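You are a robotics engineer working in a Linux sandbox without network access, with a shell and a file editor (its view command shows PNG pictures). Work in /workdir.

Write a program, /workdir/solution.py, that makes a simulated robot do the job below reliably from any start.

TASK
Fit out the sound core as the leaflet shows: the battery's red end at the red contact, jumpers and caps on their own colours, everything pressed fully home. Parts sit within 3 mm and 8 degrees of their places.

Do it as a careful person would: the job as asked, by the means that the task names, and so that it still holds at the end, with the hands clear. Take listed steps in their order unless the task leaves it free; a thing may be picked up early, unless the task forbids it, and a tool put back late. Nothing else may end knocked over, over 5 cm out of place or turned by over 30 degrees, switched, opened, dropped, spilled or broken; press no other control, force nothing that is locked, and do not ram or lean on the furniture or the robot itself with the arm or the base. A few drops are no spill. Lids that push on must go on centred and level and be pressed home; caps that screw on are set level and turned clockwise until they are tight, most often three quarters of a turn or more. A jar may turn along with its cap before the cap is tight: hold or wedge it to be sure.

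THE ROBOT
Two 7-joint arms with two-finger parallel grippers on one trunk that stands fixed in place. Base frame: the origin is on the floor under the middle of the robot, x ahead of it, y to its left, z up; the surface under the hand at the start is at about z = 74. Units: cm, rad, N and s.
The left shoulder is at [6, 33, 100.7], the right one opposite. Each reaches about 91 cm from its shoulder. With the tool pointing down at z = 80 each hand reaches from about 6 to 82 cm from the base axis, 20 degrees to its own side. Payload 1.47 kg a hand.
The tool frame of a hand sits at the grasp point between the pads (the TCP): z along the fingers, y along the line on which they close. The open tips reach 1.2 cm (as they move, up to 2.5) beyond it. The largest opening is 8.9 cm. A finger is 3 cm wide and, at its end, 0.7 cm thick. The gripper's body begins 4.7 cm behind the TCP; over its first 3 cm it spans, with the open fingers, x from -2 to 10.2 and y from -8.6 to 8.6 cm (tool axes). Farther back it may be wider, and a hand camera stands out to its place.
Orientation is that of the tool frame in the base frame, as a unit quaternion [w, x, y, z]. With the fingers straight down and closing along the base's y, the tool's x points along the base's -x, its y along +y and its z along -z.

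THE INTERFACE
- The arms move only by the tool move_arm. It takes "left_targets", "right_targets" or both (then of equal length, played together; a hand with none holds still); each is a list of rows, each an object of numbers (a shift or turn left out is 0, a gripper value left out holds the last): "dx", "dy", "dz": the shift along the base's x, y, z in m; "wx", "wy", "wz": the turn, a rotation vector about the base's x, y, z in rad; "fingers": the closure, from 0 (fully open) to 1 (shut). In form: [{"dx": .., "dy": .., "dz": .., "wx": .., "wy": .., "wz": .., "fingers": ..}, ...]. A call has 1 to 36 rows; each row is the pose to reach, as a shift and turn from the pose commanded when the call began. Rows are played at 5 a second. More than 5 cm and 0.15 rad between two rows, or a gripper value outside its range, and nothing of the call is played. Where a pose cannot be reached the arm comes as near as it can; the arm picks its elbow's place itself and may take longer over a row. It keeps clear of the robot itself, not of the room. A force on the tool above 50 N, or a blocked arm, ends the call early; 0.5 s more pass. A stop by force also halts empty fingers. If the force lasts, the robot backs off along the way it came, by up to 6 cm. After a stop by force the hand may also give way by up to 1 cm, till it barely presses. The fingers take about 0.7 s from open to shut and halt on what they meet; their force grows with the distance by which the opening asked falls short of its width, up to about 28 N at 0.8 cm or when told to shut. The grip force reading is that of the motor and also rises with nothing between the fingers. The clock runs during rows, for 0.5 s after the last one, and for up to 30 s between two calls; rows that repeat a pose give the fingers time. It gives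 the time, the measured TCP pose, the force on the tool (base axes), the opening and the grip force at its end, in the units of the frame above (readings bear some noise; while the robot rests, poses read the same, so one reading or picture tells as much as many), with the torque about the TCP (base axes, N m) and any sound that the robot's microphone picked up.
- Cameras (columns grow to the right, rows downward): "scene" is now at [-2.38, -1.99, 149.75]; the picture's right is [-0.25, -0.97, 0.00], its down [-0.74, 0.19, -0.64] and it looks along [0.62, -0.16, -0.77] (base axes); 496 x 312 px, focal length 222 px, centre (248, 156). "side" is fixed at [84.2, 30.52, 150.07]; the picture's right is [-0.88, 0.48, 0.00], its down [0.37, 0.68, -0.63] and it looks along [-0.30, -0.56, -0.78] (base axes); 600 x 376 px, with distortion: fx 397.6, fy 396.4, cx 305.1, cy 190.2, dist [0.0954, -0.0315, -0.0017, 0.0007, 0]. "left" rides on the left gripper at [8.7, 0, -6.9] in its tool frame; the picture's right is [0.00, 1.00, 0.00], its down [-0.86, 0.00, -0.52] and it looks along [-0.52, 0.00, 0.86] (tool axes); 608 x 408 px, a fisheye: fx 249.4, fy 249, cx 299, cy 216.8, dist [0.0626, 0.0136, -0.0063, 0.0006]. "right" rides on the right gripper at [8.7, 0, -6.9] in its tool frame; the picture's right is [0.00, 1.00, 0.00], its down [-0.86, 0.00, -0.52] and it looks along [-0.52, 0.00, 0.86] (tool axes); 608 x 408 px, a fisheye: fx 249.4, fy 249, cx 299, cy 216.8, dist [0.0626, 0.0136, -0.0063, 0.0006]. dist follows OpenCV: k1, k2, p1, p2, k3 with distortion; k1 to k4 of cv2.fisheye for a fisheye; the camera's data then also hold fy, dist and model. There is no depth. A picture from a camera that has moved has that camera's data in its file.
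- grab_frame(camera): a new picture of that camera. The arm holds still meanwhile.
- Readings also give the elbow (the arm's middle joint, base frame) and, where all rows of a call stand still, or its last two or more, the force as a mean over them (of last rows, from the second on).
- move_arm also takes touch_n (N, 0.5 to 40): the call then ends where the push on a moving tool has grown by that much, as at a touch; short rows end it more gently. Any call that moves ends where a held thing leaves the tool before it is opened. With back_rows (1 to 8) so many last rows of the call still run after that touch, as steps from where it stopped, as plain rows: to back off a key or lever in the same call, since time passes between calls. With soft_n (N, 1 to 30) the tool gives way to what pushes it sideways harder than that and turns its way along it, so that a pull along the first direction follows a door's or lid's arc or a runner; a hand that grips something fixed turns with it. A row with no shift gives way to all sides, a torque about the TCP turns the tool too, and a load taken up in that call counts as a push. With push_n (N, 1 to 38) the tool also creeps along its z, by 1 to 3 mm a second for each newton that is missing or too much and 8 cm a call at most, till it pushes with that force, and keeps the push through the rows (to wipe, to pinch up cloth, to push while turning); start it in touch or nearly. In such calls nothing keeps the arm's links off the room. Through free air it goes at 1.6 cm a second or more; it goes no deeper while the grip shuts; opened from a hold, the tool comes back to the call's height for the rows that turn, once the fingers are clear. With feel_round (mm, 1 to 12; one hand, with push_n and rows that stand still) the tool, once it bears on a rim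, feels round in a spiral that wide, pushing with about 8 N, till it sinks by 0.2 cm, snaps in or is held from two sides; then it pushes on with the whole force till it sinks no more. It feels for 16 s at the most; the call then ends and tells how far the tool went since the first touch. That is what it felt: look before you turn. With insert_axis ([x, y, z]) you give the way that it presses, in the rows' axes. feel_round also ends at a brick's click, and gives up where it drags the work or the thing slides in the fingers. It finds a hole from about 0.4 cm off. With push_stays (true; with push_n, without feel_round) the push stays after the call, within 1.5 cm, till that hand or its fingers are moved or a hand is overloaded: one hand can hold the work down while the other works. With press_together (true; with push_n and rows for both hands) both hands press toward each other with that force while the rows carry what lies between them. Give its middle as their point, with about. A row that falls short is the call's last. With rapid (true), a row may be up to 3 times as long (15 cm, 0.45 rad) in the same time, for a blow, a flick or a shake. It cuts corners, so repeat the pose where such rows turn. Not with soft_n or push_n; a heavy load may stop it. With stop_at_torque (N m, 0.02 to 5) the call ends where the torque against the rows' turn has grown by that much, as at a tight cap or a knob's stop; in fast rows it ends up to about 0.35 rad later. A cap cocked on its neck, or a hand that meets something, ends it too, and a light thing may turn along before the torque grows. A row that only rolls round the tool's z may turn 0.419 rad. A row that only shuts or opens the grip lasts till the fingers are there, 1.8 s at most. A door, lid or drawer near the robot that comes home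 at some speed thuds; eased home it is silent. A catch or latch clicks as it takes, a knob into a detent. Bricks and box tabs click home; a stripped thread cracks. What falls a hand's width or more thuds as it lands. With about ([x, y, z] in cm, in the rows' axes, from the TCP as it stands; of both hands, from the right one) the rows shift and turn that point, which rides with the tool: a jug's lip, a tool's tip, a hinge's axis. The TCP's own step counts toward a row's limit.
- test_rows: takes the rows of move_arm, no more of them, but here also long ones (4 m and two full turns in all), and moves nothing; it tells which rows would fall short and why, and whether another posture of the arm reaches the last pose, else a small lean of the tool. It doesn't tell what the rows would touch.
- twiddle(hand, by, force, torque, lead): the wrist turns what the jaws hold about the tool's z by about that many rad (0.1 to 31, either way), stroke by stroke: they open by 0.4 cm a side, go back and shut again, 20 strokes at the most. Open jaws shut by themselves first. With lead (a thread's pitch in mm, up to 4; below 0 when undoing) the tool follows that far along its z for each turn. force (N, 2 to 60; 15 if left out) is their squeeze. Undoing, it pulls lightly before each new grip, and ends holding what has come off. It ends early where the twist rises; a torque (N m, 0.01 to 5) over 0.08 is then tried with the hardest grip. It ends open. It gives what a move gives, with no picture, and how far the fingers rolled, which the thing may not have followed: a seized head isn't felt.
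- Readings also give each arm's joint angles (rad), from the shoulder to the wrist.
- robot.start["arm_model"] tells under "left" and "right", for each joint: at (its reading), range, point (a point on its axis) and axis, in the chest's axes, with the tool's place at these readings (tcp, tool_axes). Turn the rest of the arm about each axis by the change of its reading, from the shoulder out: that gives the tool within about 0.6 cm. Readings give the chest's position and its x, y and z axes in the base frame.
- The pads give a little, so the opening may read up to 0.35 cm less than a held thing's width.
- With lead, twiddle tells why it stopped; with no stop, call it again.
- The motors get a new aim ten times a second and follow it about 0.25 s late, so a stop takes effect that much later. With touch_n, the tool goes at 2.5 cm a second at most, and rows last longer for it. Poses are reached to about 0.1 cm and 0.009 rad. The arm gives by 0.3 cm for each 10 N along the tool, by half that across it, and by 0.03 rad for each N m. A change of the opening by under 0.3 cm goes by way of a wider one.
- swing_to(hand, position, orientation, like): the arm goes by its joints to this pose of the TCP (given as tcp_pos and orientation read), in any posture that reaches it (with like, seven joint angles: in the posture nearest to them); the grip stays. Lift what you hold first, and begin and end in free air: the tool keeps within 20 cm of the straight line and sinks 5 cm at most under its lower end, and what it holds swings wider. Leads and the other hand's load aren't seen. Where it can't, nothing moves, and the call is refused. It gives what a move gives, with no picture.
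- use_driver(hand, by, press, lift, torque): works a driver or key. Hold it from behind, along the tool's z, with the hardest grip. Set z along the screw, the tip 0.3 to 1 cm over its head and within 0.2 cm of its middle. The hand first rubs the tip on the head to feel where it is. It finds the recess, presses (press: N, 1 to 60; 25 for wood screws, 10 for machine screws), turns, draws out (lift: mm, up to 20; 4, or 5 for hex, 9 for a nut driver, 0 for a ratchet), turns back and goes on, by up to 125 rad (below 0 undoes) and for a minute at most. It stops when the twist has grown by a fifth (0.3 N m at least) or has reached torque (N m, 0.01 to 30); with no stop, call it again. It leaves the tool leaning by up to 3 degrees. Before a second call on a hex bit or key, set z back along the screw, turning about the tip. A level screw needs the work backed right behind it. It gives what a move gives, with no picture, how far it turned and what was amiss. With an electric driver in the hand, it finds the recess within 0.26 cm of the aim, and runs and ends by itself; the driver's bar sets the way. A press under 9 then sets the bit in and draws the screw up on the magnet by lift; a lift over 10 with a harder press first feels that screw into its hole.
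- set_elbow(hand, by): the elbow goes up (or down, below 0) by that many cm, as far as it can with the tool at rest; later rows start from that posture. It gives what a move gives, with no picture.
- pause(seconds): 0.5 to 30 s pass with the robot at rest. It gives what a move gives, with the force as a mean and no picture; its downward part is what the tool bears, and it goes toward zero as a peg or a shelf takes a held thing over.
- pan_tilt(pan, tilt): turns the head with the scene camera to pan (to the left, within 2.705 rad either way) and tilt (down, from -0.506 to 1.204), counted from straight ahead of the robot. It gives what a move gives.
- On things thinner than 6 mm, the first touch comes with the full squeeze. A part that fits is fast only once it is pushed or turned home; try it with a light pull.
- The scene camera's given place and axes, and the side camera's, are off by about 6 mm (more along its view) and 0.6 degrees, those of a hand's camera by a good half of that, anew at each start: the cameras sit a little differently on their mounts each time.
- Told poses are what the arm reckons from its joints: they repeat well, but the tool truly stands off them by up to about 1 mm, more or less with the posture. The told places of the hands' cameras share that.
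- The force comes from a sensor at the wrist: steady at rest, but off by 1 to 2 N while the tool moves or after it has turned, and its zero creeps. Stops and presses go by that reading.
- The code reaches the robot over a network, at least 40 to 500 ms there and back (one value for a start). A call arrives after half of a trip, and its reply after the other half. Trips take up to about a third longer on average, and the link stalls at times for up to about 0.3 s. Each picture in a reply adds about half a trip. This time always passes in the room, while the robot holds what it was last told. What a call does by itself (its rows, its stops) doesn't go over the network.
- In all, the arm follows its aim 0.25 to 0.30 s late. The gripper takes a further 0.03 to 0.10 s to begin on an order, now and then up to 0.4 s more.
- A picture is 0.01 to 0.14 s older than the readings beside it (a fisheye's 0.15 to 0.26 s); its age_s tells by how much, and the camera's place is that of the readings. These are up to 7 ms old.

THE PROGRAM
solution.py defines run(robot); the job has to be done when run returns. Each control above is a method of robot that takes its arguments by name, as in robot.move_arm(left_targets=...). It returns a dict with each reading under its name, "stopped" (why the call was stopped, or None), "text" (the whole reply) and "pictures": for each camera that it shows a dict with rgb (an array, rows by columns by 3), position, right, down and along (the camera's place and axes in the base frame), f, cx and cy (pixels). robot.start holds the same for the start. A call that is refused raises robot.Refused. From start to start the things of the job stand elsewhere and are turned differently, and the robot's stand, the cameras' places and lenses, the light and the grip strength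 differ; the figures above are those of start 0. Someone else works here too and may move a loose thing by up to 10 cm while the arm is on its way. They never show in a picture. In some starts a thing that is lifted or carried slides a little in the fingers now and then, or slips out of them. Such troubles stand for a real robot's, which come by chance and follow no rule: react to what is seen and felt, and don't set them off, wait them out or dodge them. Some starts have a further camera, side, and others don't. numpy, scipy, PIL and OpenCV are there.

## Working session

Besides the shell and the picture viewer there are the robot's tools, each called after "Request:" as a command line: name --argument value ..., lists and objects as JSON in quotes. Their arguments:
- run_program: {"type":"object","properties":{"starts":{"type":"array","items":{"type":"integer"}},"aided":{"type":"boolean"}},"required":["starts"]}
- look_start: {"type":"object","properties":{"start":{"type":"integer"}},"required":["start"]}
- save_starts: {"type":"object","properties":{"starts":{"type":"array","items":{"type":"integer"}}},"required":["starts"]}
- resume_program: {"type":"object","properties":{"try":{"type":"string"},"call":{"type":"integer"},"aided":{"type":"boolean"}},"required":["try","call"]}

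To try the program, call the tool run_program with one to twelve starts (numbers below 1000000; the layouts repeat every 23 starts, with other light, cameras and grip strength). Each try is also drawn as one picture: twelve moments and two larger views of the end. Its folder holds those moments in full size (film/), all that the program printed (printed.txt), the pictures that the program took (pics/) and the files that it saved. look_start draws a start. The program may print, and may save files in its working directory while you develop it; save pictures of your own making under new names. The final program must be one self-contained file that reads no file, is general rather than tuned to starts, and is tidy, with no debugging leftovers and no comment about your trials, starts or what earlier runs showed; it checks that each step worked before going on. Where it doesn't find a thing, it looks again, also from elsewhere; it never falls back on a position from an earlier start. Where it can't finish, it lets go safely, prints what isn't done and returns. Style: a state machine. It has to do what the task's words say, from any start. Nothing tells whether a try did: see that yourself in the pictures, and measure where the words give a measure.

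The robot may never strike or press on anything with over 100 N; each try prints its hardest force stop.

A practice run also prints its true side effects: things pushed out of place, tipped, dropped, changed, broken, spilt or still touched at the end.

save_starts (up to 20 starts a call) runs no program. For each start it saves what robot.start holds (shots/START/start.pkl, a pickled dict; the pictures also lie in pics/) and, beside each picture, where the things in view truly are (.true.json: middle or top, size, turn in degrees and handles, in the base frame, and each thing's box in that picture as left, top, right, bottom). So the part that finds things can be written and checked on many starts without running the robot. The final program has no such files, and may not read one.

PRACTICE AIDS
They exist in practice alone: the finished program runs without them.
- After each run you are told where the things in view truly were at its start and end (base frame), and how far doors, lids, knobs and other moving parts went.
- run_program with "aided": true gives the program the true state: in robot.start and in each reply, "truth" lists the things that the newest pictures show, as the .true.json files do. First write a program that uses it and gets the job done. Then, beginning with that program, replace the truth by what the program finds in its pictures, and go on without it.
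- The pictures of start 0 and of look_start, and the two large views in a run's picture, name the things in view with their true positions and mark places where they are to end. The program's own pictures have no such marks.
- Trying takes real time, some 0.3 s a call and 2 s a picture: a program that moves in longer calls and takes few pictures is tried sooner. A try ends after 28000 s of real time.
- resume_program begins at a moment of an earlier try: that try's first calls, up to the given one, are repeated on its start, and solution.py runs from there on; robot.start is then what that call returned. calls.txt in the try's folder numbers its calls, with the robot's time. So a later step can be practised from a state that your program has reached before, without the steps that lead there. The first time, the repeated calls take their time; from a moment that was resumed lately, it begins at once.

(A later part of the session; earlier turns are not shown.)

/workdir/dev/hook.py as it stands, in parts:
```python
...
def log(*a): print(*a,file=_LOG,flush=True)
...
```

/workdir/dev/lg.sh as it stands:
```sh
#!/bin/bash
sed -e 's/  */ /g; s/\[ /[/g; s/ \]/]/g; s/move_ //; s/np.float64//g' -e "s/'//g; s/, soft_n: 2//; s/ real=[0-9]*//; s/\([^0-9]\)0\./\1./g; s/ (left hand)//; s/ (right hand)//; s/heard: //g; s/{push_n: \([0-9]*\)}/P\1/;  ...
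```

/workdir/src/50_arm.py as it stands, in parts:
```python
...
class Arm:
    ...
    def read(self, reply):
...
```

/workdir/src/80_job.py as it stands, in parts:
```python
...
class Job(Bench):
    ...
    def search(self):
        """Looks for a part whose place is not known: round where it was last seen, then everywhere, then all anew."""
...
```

```bash
cd /workdir; cat src/10_base.py src/27_kinds.py src/44_search.py src/65_steps.py src/70_bench.py
```

```text
"""Fits out the sound core in the leaflet's order.

Lengths are in cm and poses are 4 x 4 matrices in the base frame. A part's own frame lies in the middle
of its underside as it is fitted, with x along the spine from the speaker towards the lens.
"""
import collections
import contextlib
import functools
import itertools
import re

import cv2
import numpy as np
from scipy.linalg import block_diag
from scipy.spatial.transform import Rotation

X, Y, Z = np.eye(3)
HANDS = ('left', 'right')


# ---------------------------------------------------------------- poses

def unit(v):
    return v / np.maximum(np.linalg.norm(v, axis=-1, keepdims=True), 1e-12)


def pose(R=np.eye(3), at=(0, 0, 0)):
    R, at = np.asarray(R, float), np.asarray(at, float)
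    T = np.zeros(np.broadcast_shapes(R.shape[:-2], at.shape[:-1]) + (4, 4))
    T[..., :3, :3], T[..., :3, 3], T[..., 3, 3] = R, at, 1
    return T


def shift(x=0., y=0., z=0.):
    return pose(at=(x, y, z))


def turn(axis, degrees):
    return pose(Rotation.from_rotvec(np.radians(np.asarray(degrees, float))[..., None] * axis).as_matrix())


def inv(T):
    R = np.swapaxes(T[..., :3, :3], -1, -2)
    return pose(R, -(R @ T[..., :3, 3:])[..., 0])


def apply(T, points):
    """Moves one point or a list of points by one pose or by each of many poses."""
    points = np.asarray(points)
    moved = points @ np.swapaxes(T[..., :3, :3], -1, -2)
    return moved + (T[..., :3, 3] if points.ndim == 1 else T[..., None, :3, 3])


def twist(delta, about=(0, 0, 0)):
    """The motion of a shift delta[:3] and a turn delta[3:] round the point `about`."""
    delta, about = np.asarray(delta, float), np.asarray(about, float)
    R = Rotation.from_rotvec(delta[..., 3:]).as_matrix()
    return pose(R, about + delta[..., :3] - (R @ about[..., None])[..., 0])


def untwist(T, about=(0, 0, 0)):
    about = np.asarray(about, float)
    return np.r_[apply(T, about) - about, Rotation.from_matrix(T[:3, :3]).as_rotvec()]


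def angle_between(A, B):
    """The turn from one pose to another, in degrees."""
    trace = np.einsum('...ij,...ij->...', A[..., :3, :3], B[..., :3, :3])
    return np.degrees(np.arccos(np.clip((trace - 1) / 2, -1, 1)))


def swing_onto(a, b):
    """The least turn that takes the direction a to the direction b."""
    axis = np.cross(a, b)
    if np.linalg.norm(axis) < 1e-9:
        axis = np.cross(a, X if abs(a[0]) < 0.9 else Y)
    return turn(unit(axis), np.degrees(np.arccos(np.clip(np.dot(a, b), -1, 1))))



class Kind:
    """One sort of part: its shape, the turns that leave it as it is, and the ways in which it can lie."""

    def __init__(self, name, solids, axis=Z, folds=1, two_faced=False, looks=None):
        self.name, self.shape, self.axis, self.round = name, Shape(solids), axis, folds == ROUND
        self.turns = self.likeness(folds, two_faced)
        self.looks = self.likeness(looks or folds, two_faced)
        self.tells = [paint for paint in self.shape.paint_names if (self.shape.skin_paint == paint).mean() > 0.08]
        self.faint = self.tells[0] in ('steel', 'white')
        rests = [swing_onto(down, -Z) for down in (-Z, Z, Y, -Y, X, -X)]
        self.rests = self.distinct([turn(Z, yaw) @ rest for rest in rests for yaw in range(0, 360, 15)], 5, self.looks)

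    def likeness(self, folds, two_faced):
        turns = turn(self.axis, np.arange(folds) * 360 / folds)
        turns = np.r_[turns, turns @ turn(Z, 180)] if two_faced else turns
        return shift(*self.shape.middle) @ turns @ shift(*-self.shape.middle)

    def distinct(self, poses, degrees, turns):
        """The poses without those that, but for one of the turns, are near an earlier one."""
        kept = np.empty((0, 4, 4))
        for T in poses:
            if not (angle_between(kept[:, None], T @ turns) < degrees).any():
                kept = np.r_[kept, T[None]]
        return kept

    def laid(self, poses, at, height):
        """The poses moved so that the middle lies over `at` and the lowest point at that height."""
        poses = poses.copy()
        poses[..., :2, 3] += at[:2] - apply(poses, self.shape.middle)[..., :2]
        poses[..., 2, 3] += height - apply(poses, self.shape.corners)[..., 2].min(-1)
        return poses

    def nearest(self, T, goal):
        """The pose nearest to T that puts the part at the goal."""
        if not self.round:
            goals = goal @ self.turns
            return goals[angle_between(goals, T).argmin()]
        T = swing_onto(T[:3, :3] @ self.axis, goal[:3, :3] @ self.axis) @ T
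        return shift(*apply(goal, self.shape.middle) - apply(T, self.shape.middle)) @ T

    def rolled_level(self, T):
        """A round part that lies on its side, rolled so that its y is level; any other pose as it is."""
        axis = T[:3, :3] @ self.axis
        if not self.round or abs(axis[2]) > 0.98:
            return T
        level = unit(np.cross(Z, axis))
        roll = turn(self.axis, np.degrees(np.arctan2(np.cross(T[:3, 1], level) @ axis, T[:3, 1] @ level)))
        return T @ shift(*self.shape.middle) @ roll @ shift(*-self.shape.middle)

    def unsteadiness(self, T):
        """A cost for leaving the part in that pose: none on a broad foot, endless where it would topple."""
        corners = apply(T, self.shape.corners) - apply(T, self.shape.middle)
        foot = corners[corners[:, 2] < corners[:, 2].min() + 0.03]
        if self.round and abs(T[2, :3] @ self.axis) < 0.1:
            return 1.
        lean = (foot @ turn(Z, np.arange(0, 360, 15))[:, :3, 0].T).max(0).min() / -corners[:, 2].min()
        return 0. if lean > 0.3 else 12. if lean > 0.12 else np.inf


ROUND = 24
LIKENESS = {'speaker': (X, 4, True), 'lens': (X, 4, True), 'light module': (X, 4, True), 'battery': (X, ROUND),
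            'clip': (Z, 2), 'red jumper': (Z, 2), 'white jumper': (Z, 2), 'crystal': (Z, 6), 'cutoff pin': (Z, ROUND),
            'orange cap': (Z, ROUND), 'blue cap': (Z, ROUND), 'cage': (Z, ROUND, False, 6)}
KINDS = {name: Kind(name, solids, *LIKENESS.get(name, ())) for name, solids in kit_solids().items()}


# ---------------------------------------------------------------- finding parts

def lattice(x, y, z, step):
    """Shifts in even steps, up to that far either way along each axis."""
    return np.array(list(itertools.product(*[np.arange(-round(r / step), round(r / step) + 1) * step for r in (x, y, z)])))


def ground_height(board, points):
    return board[2, 3] - BOARD[2] * (beyond_board(board, points) > 0)


def hints(views, board, known, kinds):
    """For each kind, the places in the work area where its paints and unexplained edges gather; the likeliest first."""
    cell = 0.4
    local = np.stack(np.meshgrid(np.arange(-WALLS[0], WALLS[0], cell), np.arange(-FRONT, 32, cell), 0), -1)[:, :, 0]
    grid = apply(board, local)
    grid[..., 2] = ground_height(board, grid) + 0.9
    free = in_work_area(board, grid, 0.5)
    votes, count = {kind: 0 for kind in kinds}, 0
    for view in views:
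        patch, pixels = Patch(view, board, known), view.project(grid)
        weight = free * (view.sample(pixels, np.float32(patch.open)) > 0.9) * view.holds(pixels)
        weight = weight * np.minimum(1, 22 / np.linalg.norm(grid - view.eye, axis=-1)) ** 4
        edges = np.maximum(patch.edges.max(0), 0) * ~patch.busy
        for kind in kinds:
            colour = np.max([patch.colour(paint) for paint in kind.tells], (0, 1)).clip(0)
            votes[kind] += weight * view.sample(pixels, np.float32(colour + edges * kind.faint))
        count += weight
    found = {}
    for kind in kinds:
        vote = cv2.GaussianBlur(votes[kind] / (count + 0.3), (0, 0), 0.4 * kind.shape.radius / cell)
        peaks = (vote == cv2.dilate(vote, np.ones((7, 7)))) & (vote > 0.08)
        found[kind] = grid[peaks][np.argsort(-vote[peaks])][:6]
    return found


def views_of(views, at, count):
    """The nearest pictures that show a place whole."""
    around = at + lattice(1.2, 1.2, 0, 1.2)
    seen = [view for view in views if np.linalg.norm(view.eye - at) < 42 and view.clear(around).mean() > 0.7]
    return sorted(seen, key=lambda view: np.linalg.norm(view.eye - at))[:count]


class Search:
    """Matches one kind of part against what some pictures show round a place."""

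    def __init__(self, kind, at, reach, views, board, known):
        self.kind, self.at, self.reach, self.views, self.board = kind, at, reach, views, board
        self.near = [(shape, T) for shape, T in known if np.linalg.norm(apply(T, shape.middle) - at) < shape.radius + 9]
        size = reach + kind.shape.radius
        self.patches = [Patch(view, board, self.near, at + lattice(size, size, size, size) * [1, 1, 0.7]) for view in views]

    def best(self, poses, shifts, count):
        """The best few of the poses, each at its best shift."""
        scores = sum(patch.scores(self.kind, poses, shifts)[0] for patch in self.patches[:3])
        kept = []
        for k in np.argsort(-scores.max(1)):
            T = shift(*shifts[scores[k].argmax()]) @ poses[k]
            if all(angle_between(other, T @ self.kind.looks).min() > 25 or abs(other[2, 3] - T[2, 3]) > 0.9 for other in kept):
                kept.append(T)
                if len(kept) == count:
                    break
        return kept

    def refine(self, T, stiffness):
        """Fits a pose on the edges; gives its score, its quality from 0 to 1 and the pose."""
        T, agreement = fit(self.views, self.kind.shape, T, stiffness, self.near, (4, 2, 2))
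        score, most = np.sum([[value.item() for value in patch.scores(self.kind, T[None], np.zeros((1, 3)), self.near)]
                              for patch in self.patches], 0)
        return score + agreement * most, (score / max(most, 1) + agreement) / 2, T

    def tumbled(self, T):
        """Like refine, after trying the part at tilts and heights round that pose."""
        for degrees, reach in ((16, 0.6), (9, 0.3)):
            turns = twist(np.c_[np.zeros((27, 3)), np.radians(lattice(degrees, degrees, degrees, degrees))],
                          apply(T, self.kind.shape.middle))
            T = self.best(turns @ T, lattice(reach, reach, reach, 0.15), 1)[0]
        score, quality, T = self.refine(T, spread(0.3, 10))
        return score - 0.06 * abs(score), quality, T

    def lying(self):
        """The quality and the pose of the likeliest way in which the part lies there, flat or leaning on something."""
        kind, size = self.kind, self.kind.shape.radius + self.reach
        around = lattice(size, size, 0, size / 2)
        heights = ground_height(self.board, self.at + around)
        levels, shifts = np.unique(heights), lattice(self.reach, self.reach, 0, 0.15)
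        starts = self.best(np.concatenate([kind.laid(kind.rests, self.at, level) for level in levels]), shifts, 3)
        found = [self.refine(T, spread((0.3, 0.3, 0.03), (0.3, 0.3, 10))) for T in starts]
        quality = max(found, key=lambda item: item[0])[1]
        if len(levels) > 1 and quality > 0.1:
            tilt = turn(unit(np.cross((heights - heights.mean()) @ around, Z)), 25)
            starts = starts[:2] + self.best(kind.laid(tilt @ kind.rests, self.at, levels[0]), shifts, 2)
        if len(starts) > 3 or 0.1 < quality < 0.45:
            found += [self.tumbled(T) for T in starts]
        return max(found, key=lambda item: item[0])[1:]


# ---------------------------------------------------------------- the bench

# The leaflet's steps: the part, its place along the spine, its height over the spine's floor, and how deep it goes in.
STEPS = (('speaker', -13.77, 0, 0.9), ('battery', -9.18, 0, 1.7), ('clip', -11.08, 0, 1.4), ('clip', -7.28, 0, 1.4),
         ('sound card', -2.59, 0, 0.5), ('switch block', 4.6, 0, 0.6), ('red jumper', -3.99, 1.25, 0.6),
         ('white jumper', -1.19, 1.25, 0.6), ('cutoff pin', 1.21, 0.27, 0.9), ('orange cap', 3.5, 1.55, 0.77),
         ('blue cap', 5.7, 1.55, 0.77), ('crystal', 8.6, 0, 0.7), ('light module', 11.9, 0, 0.9),
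         ('lens', 14.14, 0, 0.9), ('cage', 8.6, 0, 0.7))
PLAIN = ('speaker', 'crystal', 'light module', 'lens')  # these only slide in; all the others snap
HOSTS = {'red jumper': 'sound card', 'white jumper': 'sound card', 'orange cap': 'switch block',
         'blue cap': 'switch block'}
# Parts that are easy to tell are looked for first, so that they are not taken for the others.
SEARCHES = (('battery', 'sound card', 'switch block', 'light module', 'cage', 'lens', 'crystal', 'clip'),
            ('speaker', 'red jumper', 'orange cap', 'blue cap'), ('white jumper', 'cutoff pin'))
TABLE = 74.
CRUISE = 5.3  # nothing stands higher than this over the board
FOUND, SURE = 0.3, 0.47
# Places to look from, along and across the board: over where parts are laid out, and over where they may roll.
INNER_STOPS = ((7, -14), (21, -14), (34, -13), (34, 6), (21, 7), (7, 7))
OUTER_STOPS = ((30, 19), (47, 12), (48, -6), (46, -23), (28, -26), (9, -26))


class Mishap(Exception):
    """A step did not go as it should."""


class Part:
    """One part: its seat on the spine, where it is now if that is known, and what has been tried with it."""

    def __init__(self, name, x, height, depth):
        self.name, self.kind, self.snaps = name, KINDS[name], name not in PLAIN
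        self.seat, self.depth, self.fitted, self.snapped = shift(x, 0, FLOOR + height), depth, False, False
        self.pose, self.quality, self.last_seen = None, 0, None
        self.tries, self.missed, self.ruled_out = collections.Counter(), [], []

    @property
    def middle(self):
        return apply(self.pose, self.kind.shape.middle)

    def lose(self):
        if self.pose is not None:
            self.last_seen, self.pose = self.middle, None


class Bench:
    """What is known of the things on the table, and the ways to move over them and to look at them."""

    def __init__(self, robot):
        self.arms, self.parts = [Arm(robot, hand) for hand in HANDS], [Part(*step) for step in STEPS]
        self.arm, self.board, self.spine, self.assembly, self.room = None, None, None, SPINE, None
        self.views, self.load = [], np.empty((0, 3))

    def set_board(self, board):
        self.board, self.spine, self.room = board, board, Relief(board, [])
        for arm in self.arms:
            arm.wall = board @ shift(WALLS[0])

    def loose(self, but=None):
        return [part for part in self.parts if part.pose is not None and not part.fitted and part is not but]

    def things(self, but=None):
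        return [(self.assembly, self.spine), (FITTINGS, self.board)] + [(part.kind.shape, part.pose) for part in self.loose(but)]

    def forget(self):
        """Drops all that is known of the loose parts, so that they are looked for anew."""
        for part in self.parts:
            if not part.fitted:
                part.pose, part.last_seen, part.ruled_out = None, None, []

    def seat(self, part):
        return self.spine @ part.seat

    def open_latches(self):
        """How many of the fitted parts that snap have not been heard to, or have popped out again."""
        sounds = collections.Counter(sound for arm in self.arms for sound in arm.sounds)
        return sum(part.snaps for part in self.parts if part.fitted) - sounds['snap'] + sounds['pop']

    def mark_fitted(self, part, fitted):
        part.fitted = fitted
        solids = [solid.moved(other.seat) for other in self.parts if other.fitted for solid in other.kind.shape.solids]
        self.assembly = Shape(SPINE.solids + solids, 0.15, 0.25)

    def raised(self, tools, openings, margin=0):
        """The tool poses, lifted till the hand and its load are above all parts, and drawn back from the leaflet."""
        hands = [hand_points(round(2 * float(opening)) / 2) for opening in openings]
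        points = np.concatenate([self.load] + [np.r_[fingers[::7], body] for fingers, body in hands])
        lift = self.board[2, 3] + CRUISE + margin - apply(tools, points)[..., 2].min(-1)
        tools = pose(at=lift.clip(0)[:, None] * Z) @ tools
        back = LEAN * (1 - self.room.clearance(tools, points, 2)).clip(0, 24)
        return pose(at=-back[:, None] * self.board[:3, 1]) @ tools

    def travel(self, arm, goal, opening=None):
        """Takes a hand up, across and to the goal or as near above it as is safe; the other hand gets out of the way."""
        if self.arm not in (None, arm):
            self.park()
        self.arm, openings = arm, [arm.opening, arm.opening if opening is None else opening]
        way = self.raised(arm.way(*self.raised(np.array([arm.pose, goal]), openings)), openings)
        went = way[0, 2, 3] < arm.pose[2, 3] + 0.3 or arm.follow(way[:1], 1.5, rest=0)
        easy, last = arm.ease(arm.joints, way), len(way) - 1
        if went and easy <= last:
            postures, reached = arm.inverse(self.raised(way, openings, 5))
            onward = next((k for k in range(easy, last) if reached[k] and k + arm.ease(postures[k], way[k:]) > last), last)
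            went, way = self.swing_over(way[:max(easy - 1, 1)], way[onward], openings), way[onward:]
        if not (went and arm.follow(way, 2.5 if len(self.load) else 4.8, opening)):
            raise Mishap(f'the {arm.hand} hand did not get to its goal ({arm.reply["stopped"] or "out of reach"})')

    def swing_over(self, lead, goal, openings):
        """Goes along the lead and then by the joints, high above everything, over a stretch that rows would take badly."""
        arm, ends = self.arm, self.raised(np.array([lead[-1], goal]), openings, 5)
        arc = arm.forward(np.linspace(*arm.inverse(ends)[0], 13))[0]
        ends[:, :2, 3] += max((self.raised(arc, openings) - arc)[:, :2, 3], key=np.linalg.norm)
        return arm.follow([*lead, ends[0]], rest=0) and (arm.swing(ends[1]) or arm.follow(self.raised(arm.way(*ends), openings)))

    def park(self):
        if self.arm:
            self.travel(self.arm, PARKED[self.arm.hand], WIDEST)
            self.arm = None

    def aim(self, arm, eye, target, yaws):
        """The cost and the tool pose of the best way to have an arm's camera at or over `eye`, looking at the target."""
        turns = np.array([turn(Z, yaw) @ turn(Y, -tilt) @ DOWN for yaw in yaws for tilt in (40, 25, 10, 0, -10)])
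        tools = self.raised(pose(turns[:, :3, :3], eye - turns[:, :3, :3] @ arm.camera[:3, 3]), [WIDEST])
        eyes = apply(tools, arm.camera[:3, 3])
        aside = np.arccos(np.einsum('ni,ni->n', tools[:, :3, :3] @ unit(Z - 0.3 * X), unit(target - eyes)).clip(-1, 1))
        costs = arm.effort(tools) + (aside / 0.4) ** 2 + 0.4 * np.linalg.norm(eyes - eye, axis=1) + angle_between(tools, arm.pose) / 150
        return costs.min() + 0.7 * (arm is not self.arm), tools[costs.argmin()]

    def look(self, eye, target, arms=None, yaws=range(-120, 121, 30)):
        """Takes a picture of the target from about that place, if an arm gets there."""
        cost, tool, arm = min(((*self.aim(arm, eye, target, yaws), arm) for arm in arms or self.arms), key=lambda way: way[0])
        if np.isfinite(cost):
            with contextlib.suppress(Mishap):
                self.travel(arm, tool, WIDEST)
                self.views.append(arm.picture())

    def look_round(self, at, height, angles):
        """New pictures of a place from several sides."""
        count = len(self.views)
        for angle in angles:
            self.look(np.r_[at[:2], self.board[2, 3] + height] + turn(Z, angle)[:3, 0] * height / 2, at)
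        return self.views[count:]

    def tour(self, stops, height):
        """New pictures from over those places, with each arm on its own side."""
        self.views = []
        for arm, side in zip(self.arms, (-1, 1)):
            for x, y in stops:
                self.look(*apply(self.board, [(side * x, y, height), (side * x, 0.8 * y - 1, 0)]), [arm], range(-90, 91, 30))
        return self.views[:]

    def locate(self, views, close=()):
        """Looks in the pictures for each part whose place is not known."""
        for names in SEARCHES:
            parts = [part for name in names for part in self.parts if part.name == name and part.pose is None]
            places = hints(views, self.board, self.things(), {part.kind for part in parts}) if parts and views else {}
            for part in parts:
                taken = [other.middle for other in self.loose()] + part.ruled_out
                part.quality = FOUND
                for at in places.get(part.kind, ()):
                    chosen = views_of([*views, *close], at, 4)
                    if chosen and part.quality < SURE and all(np.linalg.norm((at - other)[:2]) > 1.2 for other in taken):
                        reach = 0.7 + 0.25 * part.kind.shape.radius
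                        quality, T = Search(part.kind, at, reach, chosen, self.board, self.things(part)).lying()
                        if quality > part.quality:
                            part.quality, part.pose = quality, T

    def see_spine(self, view, near, hiders):
        """Finds in a picture where the spine lies now, for it has some play between its stops."""
        found = [fit([view], self.assembly, T, spread((0.2, 0.2, 0.05), (0.1, 0.1, 0.5)), hiders,
                     keep=lambda points: np.linalg.norm(points - near, axis=1) < 9)
                 for T in [self.spine, *self.board @ turn(Z, [-0.7, 0, 0.7])]]
        self.spine, agreement = max(found, key=lambda item: item[1])
        return agreement
```

```bash
cd /workdir; cat src/50_arm.py src/60_plan.py
```

```text
# ---------------------------------------------------------------- arms

DOWN = pose(np.diag([1., -1., -1.]))
WIDEST = 8.88
PARKED = {'left': shift(32, 36, 128) @ DOWN, 'right': shift(32, -36, 128) @ DOWN}


def tip_height(opening):
    """How far the finger tips reach beyond the TCP at that opening."""
    return np.sqrt(5.5 ** 2 - (opening / 2 - 0.89) ** 2) - 3.0


class HandView(View):
    """A hand camera's picture, with the tool's pose and the fingers that stand in it."""

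    def __init__(self, picture, arm, opening):
        super().__init__(picture)
        self.arm, self.opening = arm, opening
        self.place()

    def place(self):
        self.pose = self.told @ self.arm.mount
        self.eye, self.tool = self.pose[:3, 3], self.pose @ inv(self.arm.camera)
        self.hiders = [(shape, self.tool @ turn(Z, side) @ shift(0, self.opening / 2, tip_height(self.opening)))
                       for finger, side in zip(FINGERS, (0, 180)) for shape in (finger, KNUCKLE)]


class Arm:
    """One arm: its readings, its kinematics and its plain moves."""

    def __init__(self, robot, hand):
        self.robot, self.hand = robot, hand
        model = robot.start['arm_model'][hand]
        chest = pose(np.array(robot.start['chest axes']).T, robot.start['chest position'])
        self.at, (self.low, self.high) = np.array(model['at']), np.array(model['range']).T
        self.points, self.axes = apply(chest, model['point']), unit(np.array(model['axis']) @ chest[:3, :3].T)
        self.tool = chest @ pose(Rotation.from_matrix(np.array(model['tool_axes']).T).as_matrix(), model['tcp'])
        self.offset = np.eye(4)  # from the tool's told pose to the pose that goes with the last picture
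        self.sounds, self.wall = [], None
        self.read(robot.start)
        self.camera, self.mount = inv(self.pose) @ View(robot.start['pictures'][hand]).told, np.eye(4)

    def listen(self, reply):
        self.sounds += re.findall(r'snap|pop', ''.join(re.findall(r'heard:.*', reply['text'])))
        return reply

    def read(self, reply):
        self.reply = self.listen(reply)
        quaternion, at, self.joints, self.force, self.opening = (
            np.array(reply[f'{self.hand}_{name}'], float)
            for name in ('orientation', 'tcp_pos', 'joint angles', 'contact_force', 'opening'))
        self.told = pose(Rotation.from_quat(np.roll(quaternion, -1)).as_matrix(), at)
        self.pose = self.told @ self.offset
        return reply

    def forward(self, q):
        """Tool poses for many postures, with a point and the direction of each joint's axis."""
        T, points, axes = np.tile(np.eye(4), (len(q), 1, 1)), [], []
        for point, axis, angle in zip(self.points, self.axes, (q - self.at).T):
            points.append(apply(T, point))
            axes.append(T[:, :3, :3] @ axis)
            T = T @ twist(np.c_[np.zeros((len(q), 3)), angle[:, None] * axis], point)
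        return T @ self.tool, np.stack(points, 1), np.stack(axes, 1)

    def lack(self, q, goals):
        T, points, axes = self.forward(q)
        turns = Rotation.from_matrix(goals[:, :3, :3] @ T[:, :3, :3].transpose(0, 2, 1)).as_rotvec()
        J = np.concatenate([np.cross(axes, T[:, None, :3, 3] - points) / 30, axes], 2).transpose(0, 2, 1)
        return np.c_[(goals - T)[:, :3, 3] / 30, turns], J

    def inverse(self, goals):
        """Elbow-up joint angles for many tool poses, and whether each is reached clear of the joints' ends."""
        wrist = apply(goals, -24 * Z) - self.points[0]
        q = np.tile([0, 0.3, 0, 1.5, 0, 1.3, 0.], (len(goals), 1))
        q[:, 0] = np.arctan2(wrist[:, 1], wrist[:, 0]) * self.axes[0, 2]
        error, J = self.lack(q, goals)
        q[:, 6] = np.einsum('ni,ni->n', error[:, 3:], J[:, 3:, 6])
        for _ in range(20):
            error, J = self.lack(q, goals)
            J[:, :, 2] = 0
            step = (J.transpose(0, 2, 1) @ np.linalg.solve(J @ J.transpose(0, 2, 1) + 1e-3 * np.eye(6), error[..., None]))[..., 0]
            q += step / np.maximum(1, np.abs(step).max(1, keepdims=True) / 0.4)
            q[:, :6] = np.clip(q[:, :6], self.low[:6] + 0.15, self.high[:6] - 0.15)
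            q[:, 3] = np.maximum(q[:, 3], 0.55)
        q[:, 6] = (q[:, 6] + np.pi) % (2 * np.pi) - np.pi
        return q, (np.abs(self.lack(q, goals)[0]).max(1) < 0.004) & (np.abs(q[:, 6]) < self.high[6] - 0.35) & self.free(q)

    def free(self, q):
        """Which postures keep the wrist off the trunk and the other, parked hand, and the links off the wall."""
        points = self.forward(q)[1]
        wrist = points[:, 5]
        off_trunk = (wrist[:, 0] > 20) & (np.linalg.norm(wrist[:, :2], axis=1) > 29)
        off_hand = np.linalg.norm(wrist - PARKED[self.hand][:3, 3] * [1, -1, 1], axis=1) > 20
        return off_trunk & off_hand & (apply(inv(self.wall), points)[..., 0].max(1) < -7)

    def effort(self, goals):
        """A cost for each tool pose: it grows as the arm stretches, folds or nears a joint's end, and is endless beyond."""
        q, reached = self.inverse(goals)
        slack = np.minimum(q - self.low, self.high - q).min(1)
        strain = np.maximum([1 - q[:, 3], q[:, 3] - 2.3, 0.7 - q[:, 5], 0.6 - slack], 0).sum(0)
        return np.where(reached & (q[:, 5] > 0.3), 3 * strain + 0.05 * np.abs(q[:, 6]), np.inf)

    def way(self, start, goal):
        """Poses from one to the other as evenly turning joints would give them, but at an even climb."""
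        first, last = self.inverse(np.array([start, goal]))[0]
        way = self.forward(np.linspace(first, last, 13))[0]
        way[:, 2, 3] = np.linspace(start[2, 3], goal[2, 3], len(way))
        way[0], way[-1] = start, goal
        return way

    def ease(self, q, way):
        """Through how many of the poses rows, which always change the joints least, keep the arm in a good posture."""
        for count, T in enumerate(way):
            for _ in range(6):
                (error,), (J,) = self.lack(q[None], T[None])
                step = np.linalg.lstsq(J, error, rcond=None)[0]
                q = q + step / max(1, np.abs(step).max() / 0.1)
            slack = np.minimum(q - self.low, self.high - q).min()
            if min(0.9 - abs(q[2]), q[3] - 0.45, q[5] - 0.25, slack - 0.15, 0.03 - np.abs(error).max()) < 0 or not self.free(q[None])[0]:
                return count
        return len(way)

    def is_near(self, T, distance, degrees):
        return np.linalg.norm((T - self.pose)[:3, 3]) < distance and angle_between(T, self.pose) < degrees

    def arrive(self, T, options):
        """Makes up for a small shortfall; tells whether the hand is at that pose."""
        if not self.is_near(T, 0.6, 3) and self.is_near(T, 3, 7):
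            self.play([T] * 3, **options)
        return self.is_near(T, 0.6, 3)

    def play(self, poses, opening=None, **options):
        """Plays one row for each pose; tells whether the call ran to its end."""
        rows = []
        for T in poses:
            change = untwist(T @ inv(self.pose), self.told[:3, 3]) / [100, 100, 100, 1, 1, 1]
            rows.append(dict(zip(('dx', 'dy', 'dz', 'wx', 'wy', 'wz'), change.tolist())))
            if opening is not None:
                rows[-1]['fingers'] = float(np.clip(1 - opening / WIDEST, 0, 1))
        return not self.read(self.robot.move_arm(**{self.hand + '_targets': rows}, **options))['stopped']

    def follow(self, corners, step=4.8, opening=None, rest=3, **options):
        """Goes through the poses in straight lines, by at most `step` cm a row, and rests at the last for some rows."""
        corners = [self.pose, *corners]
        changes = [untwist(B @ inv(A), A[:3, 3]) for A, B in zip(corners, corners[1:])]
        ends = np.cumsum([0] + [max(np.linalg.norm(c[:3]) / step, np.linalg.norm(c[3:]) / 0.14, 1e-6) for c in changes])
        places = np.interp(np.linspace(0, ends[-1], int(np.ceil(ends[-1])) + 1)[1:], ends, np.arange(len(ends)))
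        legs = np.minimum(places.astype(int), len(changes) - 1)
        poses = [twist(changes[k] * (t - k), corners[k][:3, 3]) @ corners[k] for k, t in zip(legs, places)]
        poses += poses[-1:] * rest
        while poses:
            count = min(36, np.argmax(np.r_[angle_between(np.array(poses), self.pose) > 115, True]))
            if not (self.play(poses[:count], opening, **options) and self.arrive(poses[count - 1], options)):
                return False
            poses = poses[count:]
        return True

    def swing(self, T):
        """Goes to a pose by the joints, into the elbow-up posture; tells whether it did."""
        quaternion = np.roll(Rotation.from_matrix(T[:3, :3]).as_quat(), 1)
        try:
            reply = self.robot.swing_to(hand=self.hand, position=T[:3, 3].tolist(), orientation=quaternion.tolist(),
                                        like=self.inverse(T[None])[0][0].tolist())
        except self.robot.Refused:
            return False
        return not self.read(reply)['stopped']

    def push(self, force, **options):
        """Presses straight down with that force and gives way to the sides."""
        return self.play([self.pose] * 6, push_n=force, insert_axis=[0, 0, -1], **(options or {'soft_n': 2}))

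    def grip(self, opening):
        return self.play([self.pose] * 2, opening)

    def picture(self):
        view = HandView(self.listen(self.robot.grab_frame(camera=self.hand))['pictures'][self.hand], self, self.opening)
        self.offset, self.pose = inv(self.told) @ view.tool, view.tool
        return view


# ---------------------------------------------------------------- room for the hand

PLAY = 0.6  # how much wider than a part the fingers open


def skin_of(step, x, y, z):
    """Points over the surface of a box, given by its range along each axis."""
    ticks = [np.linspace(low, high, int(np.ceil((high - low) / step)) + 1) for low, high in (x, y, z)]
    points = np.array(list(itertools.product(*ticks)))
    return points[((points == points.min(0)) | (points == points.max(0))).any(1)]


@functools.lru_cache
def hand_points(width):
    """Points close together over the fingers, as they close on that width, and far apart over the rest of the hand."""
    inner, outer, tip = width / 2, (width + PLAY) / 2, tip_height(width)
    finger = np.r_[skin_of(0.3, (-1.5, 1.5), (inner, outer + 0.8), (tip - 3.8, tip)),
                   skin_of(0.3, (-0.8, 0.8), (outer + 1.15, outer + 1.15), (tip - 0.7, tip - 0.4)),
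                   skin_of(0.3, (-0.8, 0.8), (outer + 1.4, outer + 1.4), (tip - 3.8, tip - 0.9))]
    finger = finger[(finger[:, 1] > outer + 0.7) | (np.abs(finger[:, 0]) > 1.4) | (finger[:, 2] > tip - 0.1)]
    elbows = 6.3 + 0.3 * width
    boxes = (((-1.2, 1.2), (-outer - 3.5, outer + 3.5), (-4, -2)), ((-1.2, 1.2), (-elbows, elbows), (-8, -4)),
             ((-3.8, 3.8), (-5.4, 5.4), (-17, -4.5)), ((4, 11.2), (-1.8, 1.8), (-10, -5.9)), ((-6, -4), (-4, 4), (-12, -7.6)),
             ((-6.5, 6.5), (-6.5, 6.5), (-30, -17)))
    return np.r_[finger, finger * [1, -1, 1]], np.concatenate([skin_of(1.8, *sides) for sides in boxes])


class Relief:
    """The height of everything on and round the table, with each thing widened a little, more and much."""
    CELL, LOW = 0.1, np.array([-66, -40])

    def __init__(self, board, things):
        self.board = board
        x, y = np.meshgrid(np.arange(self.LOW[0], 66, self.CELL), np.arange(self.LOW[1], 46, self.CELL), indexing='ij', sparse=True)
        heights = np.where((np.abs(x) < BOARD[0]) & (np.abs(y) < BOARD[1]), 0, -BOARD[2]).astype(np.float32)
        heights += (np.abs(x) < LEAFLET[0] + 1) * np.clip((y - LEAFLET[1] + 0.3) / LEAN, 0, 29)
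        heights[(x > WALLS[0]) | (y > WALLS[1])] = 60
        for shape, T in things:
            points = apply(inv(board) @ T, shape.cloud)
            np.maximum.at(heights.ravel(), self.cells(points, heights), points[:, 2])
        self.maps = [cv2.dilate(heights, cv2.getStructuringElement(cv2.MORPH_ELLIPSE, (size, size))) for size in (3, 7)]
        self.maps.append(cv2.dilate(heights, np.ones((23, 23))))

    def cells(self, points, heights):
        i, j = (np.clip((points[..., k] - self.LOW[k]) / self.CELL, 0, heights.shape[k] - 1).astype(np.int32) for k in (0, 1))
        return i * heights.shape[1] + j

    def clearance(self, tools, points, widened):
        """For each tool pose, how far the least clear of the points stays above what lies under it."""
        points = apply((inv(self.board) @ tools).astype(np.float32), points.astype(np.float32))
        return (points[..., 2] - self.maps[widened].take(self.cells(points, self.maps[0]))).min(-1, initial=np.inf)

    def crowding(self, tools, width, strictness):
        """A cost for tool poses that differ only in place: it grows as the hand nears things, and is endless at a touch."""
        fingers, body = hand_points(width)
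        first = apply(inv(self.board) @ tools[0], body)
        body = body[first[:, 2] < self.maps[2].take(self.cells(first, self.maps[0])) + 9]
        fingers = fingers[apply(tools[0], fingers)[:, 2] + (tools[:, 2, 3].min() - tools[0, 2, 3]) < self.board[2, 3] + 4.8]
        tight, roomy, wide = (self.clearance(tools, *case) for case in ((fingers, 0), (fingers, 1), (body, 2)))
        cost = 4 * np.maximum(0.35 - tight, 0) + (0.8 + 0.8 * strictness) * (roomy < 0.1) + np.maximum(1.2 - wide, 0)
        return np.where((tight > 0.08) & (wide > 0.4), cost, np.inf)

    def free_spot(self, near):
        """A level place as near as can be to that point, well away from everything else."""
        coarse = self.maps[2][::5, ::5]
        uneven = cv2.morphologyEx(coarse, cv2.MORPH_GRADIENT, np.ones((3, 3))) + np.maximum(coarse, 0) > 0.01
        room = cv2.distanceTransform(np.uint8(~uneven), cv2.DIST_L2, 3) * 5 * self.CELL
        spots = apply(self.board, np.dstack([np.moveaxis(np.indices(coarse.shape), 0, -1) * 5 * self.CELL + self.LOW, coarse]))
        cost = np.linalg.norm(spots[..., :2] - near, axis=-1) + 5 * np.maximum(4 - room, 0) + 99 * ~in_work_area(self.board, spots, 6)
        return spots[np.unravel_index(cost.argmin(), cost.shape)]


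# ---------------------------------------------------------------- grips

class Grips:
    """The ways to hold one kind of part: tool poses in the part's frame, by direction and by offset, with their costs."""

    def __init__(self, kind):
        shape, poses, costs, self.widths = kind.shape, [], [], []
        points = np.r_[shape.edge, shape.skin]
        offsets = np.array(list(itertools.product(np.arange(-1.6, 1.7, 0.2), [0], np.arange(-1.4, 2, 0.15))))
        for closer in [Y] if kind.axis is Z and len(kind.turns) > 4 else [Y, X]:
            width = round(np.ptp(shape.corners @ closer), 2)
            face = points[points @ closer > width / 2 - 0.03]
            face = face - np.outer(face @ closer, closer)
            sides = [1] if len(kind.turns) > 1 and kind.name != 'battery' else [1, -1]
            for side, angle in itertools.product(sides, range(0, 360, 360 if kind.round and closer is kind.axis else 15)):
                z = turn(closer, angle)[:3, :3] @ -Z
                R = np.array([np.cross(side * closer, z), side * closer, z]).T
                centre = (face.min(0) + face.max(0)) / 2
                local = (face - centre) @ R - offsets[:, None]
                inside = np.minimum(1.42 - np.abs(local[..., 0]), -local[..., 2] - 0.05)
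                bite, share = inside.max(1), (inside > 0.1) / np.maximum((inside > 0.1).sum(1, keepdims=True), 1)
                held = share @ face
                breadth = np.sqrt(np.maximum(share @ (face ** 2).sum(1) - (held ** 2).sum(1), 0))
                cost = 0.8 / np.clip(bite, 0.1, 1.2) + 0.4 / (breadth + 0.1) + 0.6 * np.linalg.norm(held[:, :2], axis=1)
                costs.append(np.where(bite > 0.26, cost + 0.1 * np.abs(offsets[:, 0]), np.inf))
                poses.append(pose(R, centre + (offsets - tip_height(width) * Z) @ R.T))
                self.widths.append(width)
        self.kind, self.poses, self.costs = kind, np.array(poses), np.array(costs)

    def options(self, T, relief, arms, strictness, missed=()):
        """For a part at that pose: the cost of each grip for each arm, and the tool pose that goes with it."""
        parts = self.kind.rolled_level(T) @ self.kind.turns
        costs = np.full((len(arms),) + self.costs.shape, np.inf)
        turns = np.zeros(costs.shape, int)
        middles = parts[:, None] @ self.poses[np.arange(len(self.poses)), self.costs.argmin(1)]
        upright = (middles[..., 2, 2] < -0.38) & (np.abs(middles[..., 2, 1]) < (0.1 if self.kind.round else 0.7))
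        index = np.argwhere(upright & (middles[..., 2, 0] > -0.7))
        if len(index):
            middles = middles[tuple(index.T)]
            effort = np.array([np.maximum(arm.effort(middles), arm.effort(shift(z=6.5) @ middles)) for arm in arms])
            effort += strictness * ((np.arccos(-middles[:, 2, 2].clip(-1, 1)) / 0.52) ** 2 + np.maximum(-middles[:, 2, 0], 0))
            effort += 2 * sum(angle_between(middles, tool) < 40 for tool in missed)
            for (j, a), extra in zip(index, effort.T):
                usable = np.flatnonzero(np.isfinite(self.costs[a]))
                if np.isfinite(extra).any():
                    cost = extra[:, None] + relief.crowding(parts[j] @ self.poses[a, usable], self.widths[a], strictness)
                    turns[:, a, usable] = np.where(cost < costs[:, a, usable], j, turns[:, a, usable])
                    costs[:, a, usable] = np.minimum(cost, costs[:, a, usable])
        return costs, lambda arm, a, b: parts[turns[arm, a, b]] @ self.poses[a, b]


grips_of = functools.lru_cache(Grips)
Move = collections.namedtuple('Move', 'arm width take put seats')
REGRIP = 5.  # the cost of setting a part down and taking it anew


def plan_move(kind, T, seat, relief, arms, spots, missed=()):
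    """The next move on the cheapest way from that pose to the seat, or with no seat to one of the spots; None if there is none."""
    grips = grips_of(kind)
    take, taken = grips.options(T, relief, arms, 0.5, missed)
    take = take + grips.costs
    if not np.isfinite(take).any():
        return None
    ends = [grips.options(seat, relief, arms, 3.)] if seat is not None else []
    onward = [0.] * len(ends)
    if not ends or (take + ends[0][0]).min() > take.min() + 2 * REGRIP:
        rests = kind.distinct(kind.rests[np.isfinite([kind.unsteadiness(rest) for rest in kind.rests])], 25, kind.turns)
        stages = np.concatenate([kind.laid(rests, spot, spot[2]) for spot in spots])
        between = [grips.options(stage, relief, arms, 0.5) for stage in stages]
        wobble = np.array([REGRIP + kind.unsteadiness(stage) for stage in stages])
        values = wobble if seat is None else np.full(len(stages), np.inf)
        for _ in range(3 * len(ends)):
            ahead = functools.reduce(np.minimum, (costs + value for (costs, _), value in zip(between, values)), ends[0][0])
            values = wobble + [(costs + grips.costs + ahead).min() for costs, _ in between]
        ends, onward = ends + between, onward + list(values)
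    totals = [(take + costs).min() + value for (costs, _), value in zip(ends, onward)]
    best = int(np.argmin(totals))
    if np.isfinite(totals[best]):
        choice = np.unravel_index((take + ends[best][0]).argmin(), take.shape)
        return Move(arms[choice[0]], grips.widths[choice[1]], taken(*choice), ends[best][1](*choice), seat is not None and best == 0)
```

```bash
cd /workdir/runs; sed -n '225,256p' 021_start19/calls.txt | cut -c1-160; ls 021_start19/pics | sed -n '1,400p' | grep -E "^2(2[5-9]|[345][0-9])" | grep png; cat ../dev/pic.py
```

```text
225 479.6 s move_arm
226 481.1 s move_arm
227 485.3 s move_arm
228 487.5 s move_arm
229 487.5 s grab_frame
230 489.2 s move_arm
231 491.1 s move_arm
232 492.9 s move_arm
233 494.7 s move_arm
234 496.5 s move_arm
235 498.3 s move_arm
236 500.1 s move_arm
237 501.9 s move_arm
238 504.1 s move_arm
239 505.3 s move_arm
240 506.5 s move_arm
241 507.9 s move_arm
242 508.0 s grab_frame
243 512.8 s move_arm
244 516.5 s move_arm
245 520.2 s move_arm
246 521.6 s move_arm
247 521.7 s grab_frame
248 525.5 s move_arm
249 526.9 s move_arm
250 528.9 s swing_to
251 531.9 s move_arm
252 532.0 s grab_frame
253 535.8 s move_arm
254 535.9 s grab_frame
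255 538.0 s move_arm
256 538.0 s grab_frame
226_right.png
228_right.png
235_right.png
241_right.png
245_left.png
254_left.png
258_left.png
import sys,glob,cv2,numpy as np
# pic.py run out call call ... : the pictures grabbed by those calls
run,out=sys.argv[1:3]; R='/workdir/runs/'+run
g=[int(l.split()[0]) for l in open(R+'/calls.txt') if 'grab_frame' in l]
p=[f for f in sorted(glob.glob(R+'/pics/*.png')) if '/000_' not in f]
ims=[cv2.imread(p[g.index(int(c))]) for c in sys.argv[3:]]
for im,c in zip(ims,sys.argv[3:]): cv2.putText(im,c,(5,20),0,.7,(0,255,255),2)
ims+=[ims[0]*0]*(len(ims)%2 if len(ims)>1 else 0)
cv2.imwrite(f'/workdir/pics/{out}.png',np.vstack([np.hstack(ims[i:i+2]) for i in range(0,len(ims),2)])); print(len(g),len(p))
```

```bash
cd /workdir/runs; python ../dev/pic.py 021_start19 a 229 242 247 252; tail -12 021_start19/log.txt | cut -c1-250
```

```text
185 185
   #391 swing {'hand': 'right'} F [-0.1 -0.4  0. ] o 8.88 q [-1.11 -0.54  0.74  1.77  0.3   1.77  0.06] > [ 0.07 -0.24  0.01  1.9  -0.09  1.5   0.81] 
   q [] missing ['red jumper']
search [red jumper] #415 t=788 real=1321
   #443 swing {'hand': 'right'} F [ 0.  -0.6 -0.2] o 8.88 q [-1.4  -0.7   0.73  1.68  0.45  1.96 -0.3 ] > [ 0.04 -0.28  0.01  1.84 -0.07  1.61  0.63] 
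   q [] missing ['red jumper']
search [red jumper] #467 t=866 real=1456
   #495 swing {'hand': 'right'} F [ 0.2 -0.6  0. ] o 8.88 q [-1.57 -0.8   0.76  1.68  0.54  2.01 -0.41] > [ 0.04 -0.26  0.01  1.85 -0.08  1.58  0.63] 
   q [0.67, 0.56, 0.67, 0.58, -0.05, -0.07, 0.66, 0.69, 0.45, 0.22, 0.15, 0.01, 0.08, 0.07, 0.2, 0.44, 0.24, 0.05, 0.14] missing ['red jumper']
search [red jumper] #520 t=946 real=1601
   q [] missing ['red jumper']
finish [red jumper] #520 t=946 real=1601
END 521 real=1631 cpu=188
```

View /workdir/pics/a.png

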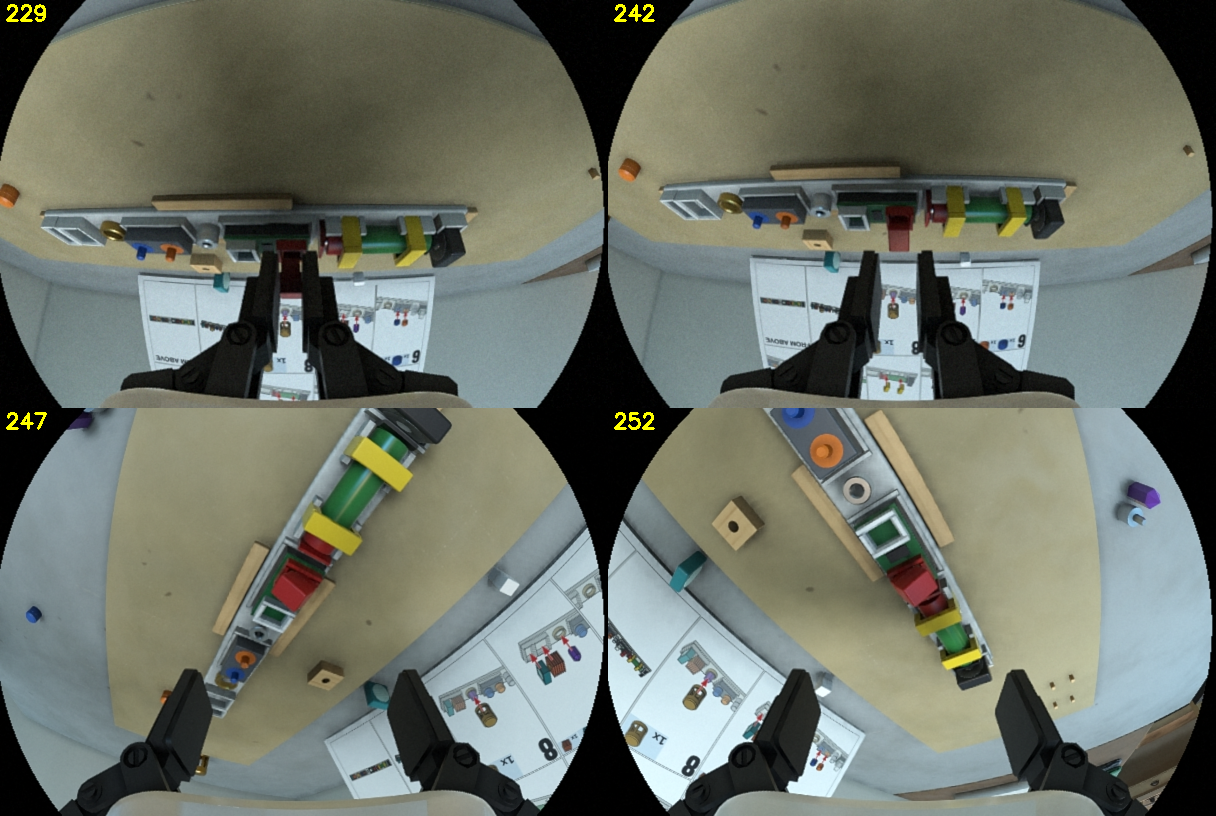

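```bash
cd /workdir/runs; cat > ../dev/ins.py <<'E'
import sys,re,glob,collections
res=collections.defaultdict(list)
for run in sorted(sum([glob.glob(a) for a in sys.argv[1:]],[])):
    cur=None
    try: L=open(run+'/log.txt').read().split('\n')
    except: continue
    for l in L:
        m=re.match(r'(\w+) \[(.*?)\] #',l)
        if m:
            cur=None
            if m.group(1)=='insert': cur=[run[-10:].replace('_start',':')]; res[m.group(2)].append(cur)
        elif cur is not None:
            m=re.search(r'#\d+ (\S+) .*rel \[(.*?)\]',l)
            if m and m.group(1)[0] in 'PT' and m.group(1)!='T4':
                z=float(m.group(2).split()[2]); cur.append(f"{m.group(1)}:{z:.2f}"+('*' if 'snap' in l else '')+('F' if 'feel' in l else ''))
for k,v in res.items():
    print(k)
    for c in v:
        zs=[float(x.split(':')[1].rstrip('*F')) for x in c[1:]]
        if zs and (zs[min(1,len(zs)-1)]>0.3 or zs[-1]<-0.12): print('   ',' '.join(c))
    print('    n',len(v))
E
python ../dev/ins.py '019_*' '020_*' '021_*' | cut -c1-150 | head -90
```

```text
speaker
    n 16
battery
    n 15
clip
    n 30
sound card
    n 15
switch block
    n 15
red jumper
    n 15
white jumper
    n 14
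cutoff pin
    n 14
orange cap
    n 14
blue cap
    n 14
crystal
    n 14
light module
    n 14
lens
    n 14
cage
    n 14
```

```bash
cd /workdir/runs; bash ../dev/lg.sh 021_start14/log.txt | awk '{print substr($0,1,200)}' | awk '/#(29[5-9]|3[0-9][0-9]) /{f=1} /#400 /{f=0} f' | head -70
```

```text
 #295 P9 F [-.8 -.6 6.1] o 1.41 rel [-.02 .09 .17] .1d 
 #296 P11 F [-2. -.4 10.5] o 1.41 rel [-.02 .1 -.03] .2d snap
 #297 G F [.1 .1 .3] o 1.95 rel [-.02 .1 -.02] .2d 
check [cutoff pin] #297 t=682
 spine a.60 [.03 .06 .01] [. . .1]
 #301 seated q.19 h.10 true [.05 .02 .06] -164.0 1
plan [orange cap] #301 t=686
 right 1.5 0/-0y14 > -0/0y90 True
pick [orange cap] #301 t=686
 #304 T5 F [. -.1 .] o 2.05 
 #305 G F [-.1 -.3 .] o 1.47 
 hover q.75 [. . .] [. . .]
carry [orange cap] #305 t=698
 #307 G F [-.2 .4 .6] o .0 STOP stopped in row 7: the held thing left the tool; the commanded pose is now the measured one
 MISHAP the right hand did not get to its goal (stopped in row 7: the held thing left the tool; the commanded pose is now the measured one)
recover [orange cap] #307 t=701
 #308 G F [.2 -.5 .3] o .0 
 #309 G F [.3 -.6 .2] o 2.08 
search [orange cap] #309 t=704
 q [.57] missing []
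plan [orange cap] #317 t=725
 right 1.5 0/-0y9 > -0/-0y60 False
pick [orange cap] #317 t=725
 #320 T5 F [.1 -.4 .1] o 2.08 
 #321 G F [. -.5 .2] o 1.54 
 hover q.63 [.01 -.05 .] [. . -.3]
carry [orange cap] #321 t=747
set_down [orange cap] #323 t=753
 #324 T4 F [-.2 -.4 .] o 1.54 
 #325 G F [. -.1 .2] o 2.08 
inspect [orange cap] #325 t=757
 q [.69] [-10.33 -8.59 .71] -0/-90y149
plan [orange cap] #331 t=768
 right 1.5 0/0y59 > -0/-0y60 False
pick [orange cap] #331 t=768
 #335 T5 F [.1 .3 .1] o 2.08 
 #336 G F [-.1 .3 .1] o 1.47 
 hover q.68 [-.05 .03 .] [. . -.2]
carry [orange cap] #336 t=794
set_down [orange cap] #338 t=797
 #339 T4 F [-.3 . .2] o 1.47 
 #340 G F [-.3 -.3 .2] o 2.08 
inspect [orange cap] #340 t=801
 q [.6] [-9.99 -8.51 .78] -0/-90y151
plan [orange cap] #347 t=815
 right 1.5 0/-0y61 > -0/-0y60 False
pick [orange cap] #347 t=815
 #351 T5 F [.1 -.3 .2] o 2.08 
 #352 G F [-.3 .1 .4] o 1.47 
 hover q.69 [-.16 .12 .] [. . -.5]
carry [orange cap] #352 t=845
set_down [orange cap] #354 t=848
 #355 T4 F [.1 .3 -.3] o 1.47 
 #356 G F [.1 .1 .1] o 2.08 
inspect [orange cap] #356 t=852
 q [.71] [-9.96 -8.83 .69] -0/-90y158
plan [orange cap] #362 t=863
 right 1.5 0/-0y68 > -0/-0y60 False
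pick [orange cap] #362 t=863
 #366 T5 F [. .2 .] o 2.11 
 #367 G F [.1 . .] o 1.47 
 hover q.70 [. .06 .] [. . -.2]
carry [orange cap] #367 t=886
set_down [orange cap] #369 t=889
 #370 T4 F [.2 -.1 .4] o 1.47 
 #371 G F [.1 .1 .2] o 2.08 
inspect [orange cap] #371 t=893
 q [.58] [-10.13 -8.13 .8] -0/-90y153
plan [orange cap] #378 t=908
 right 1.5 -0/-0y63 > -0/-0y60 False
```

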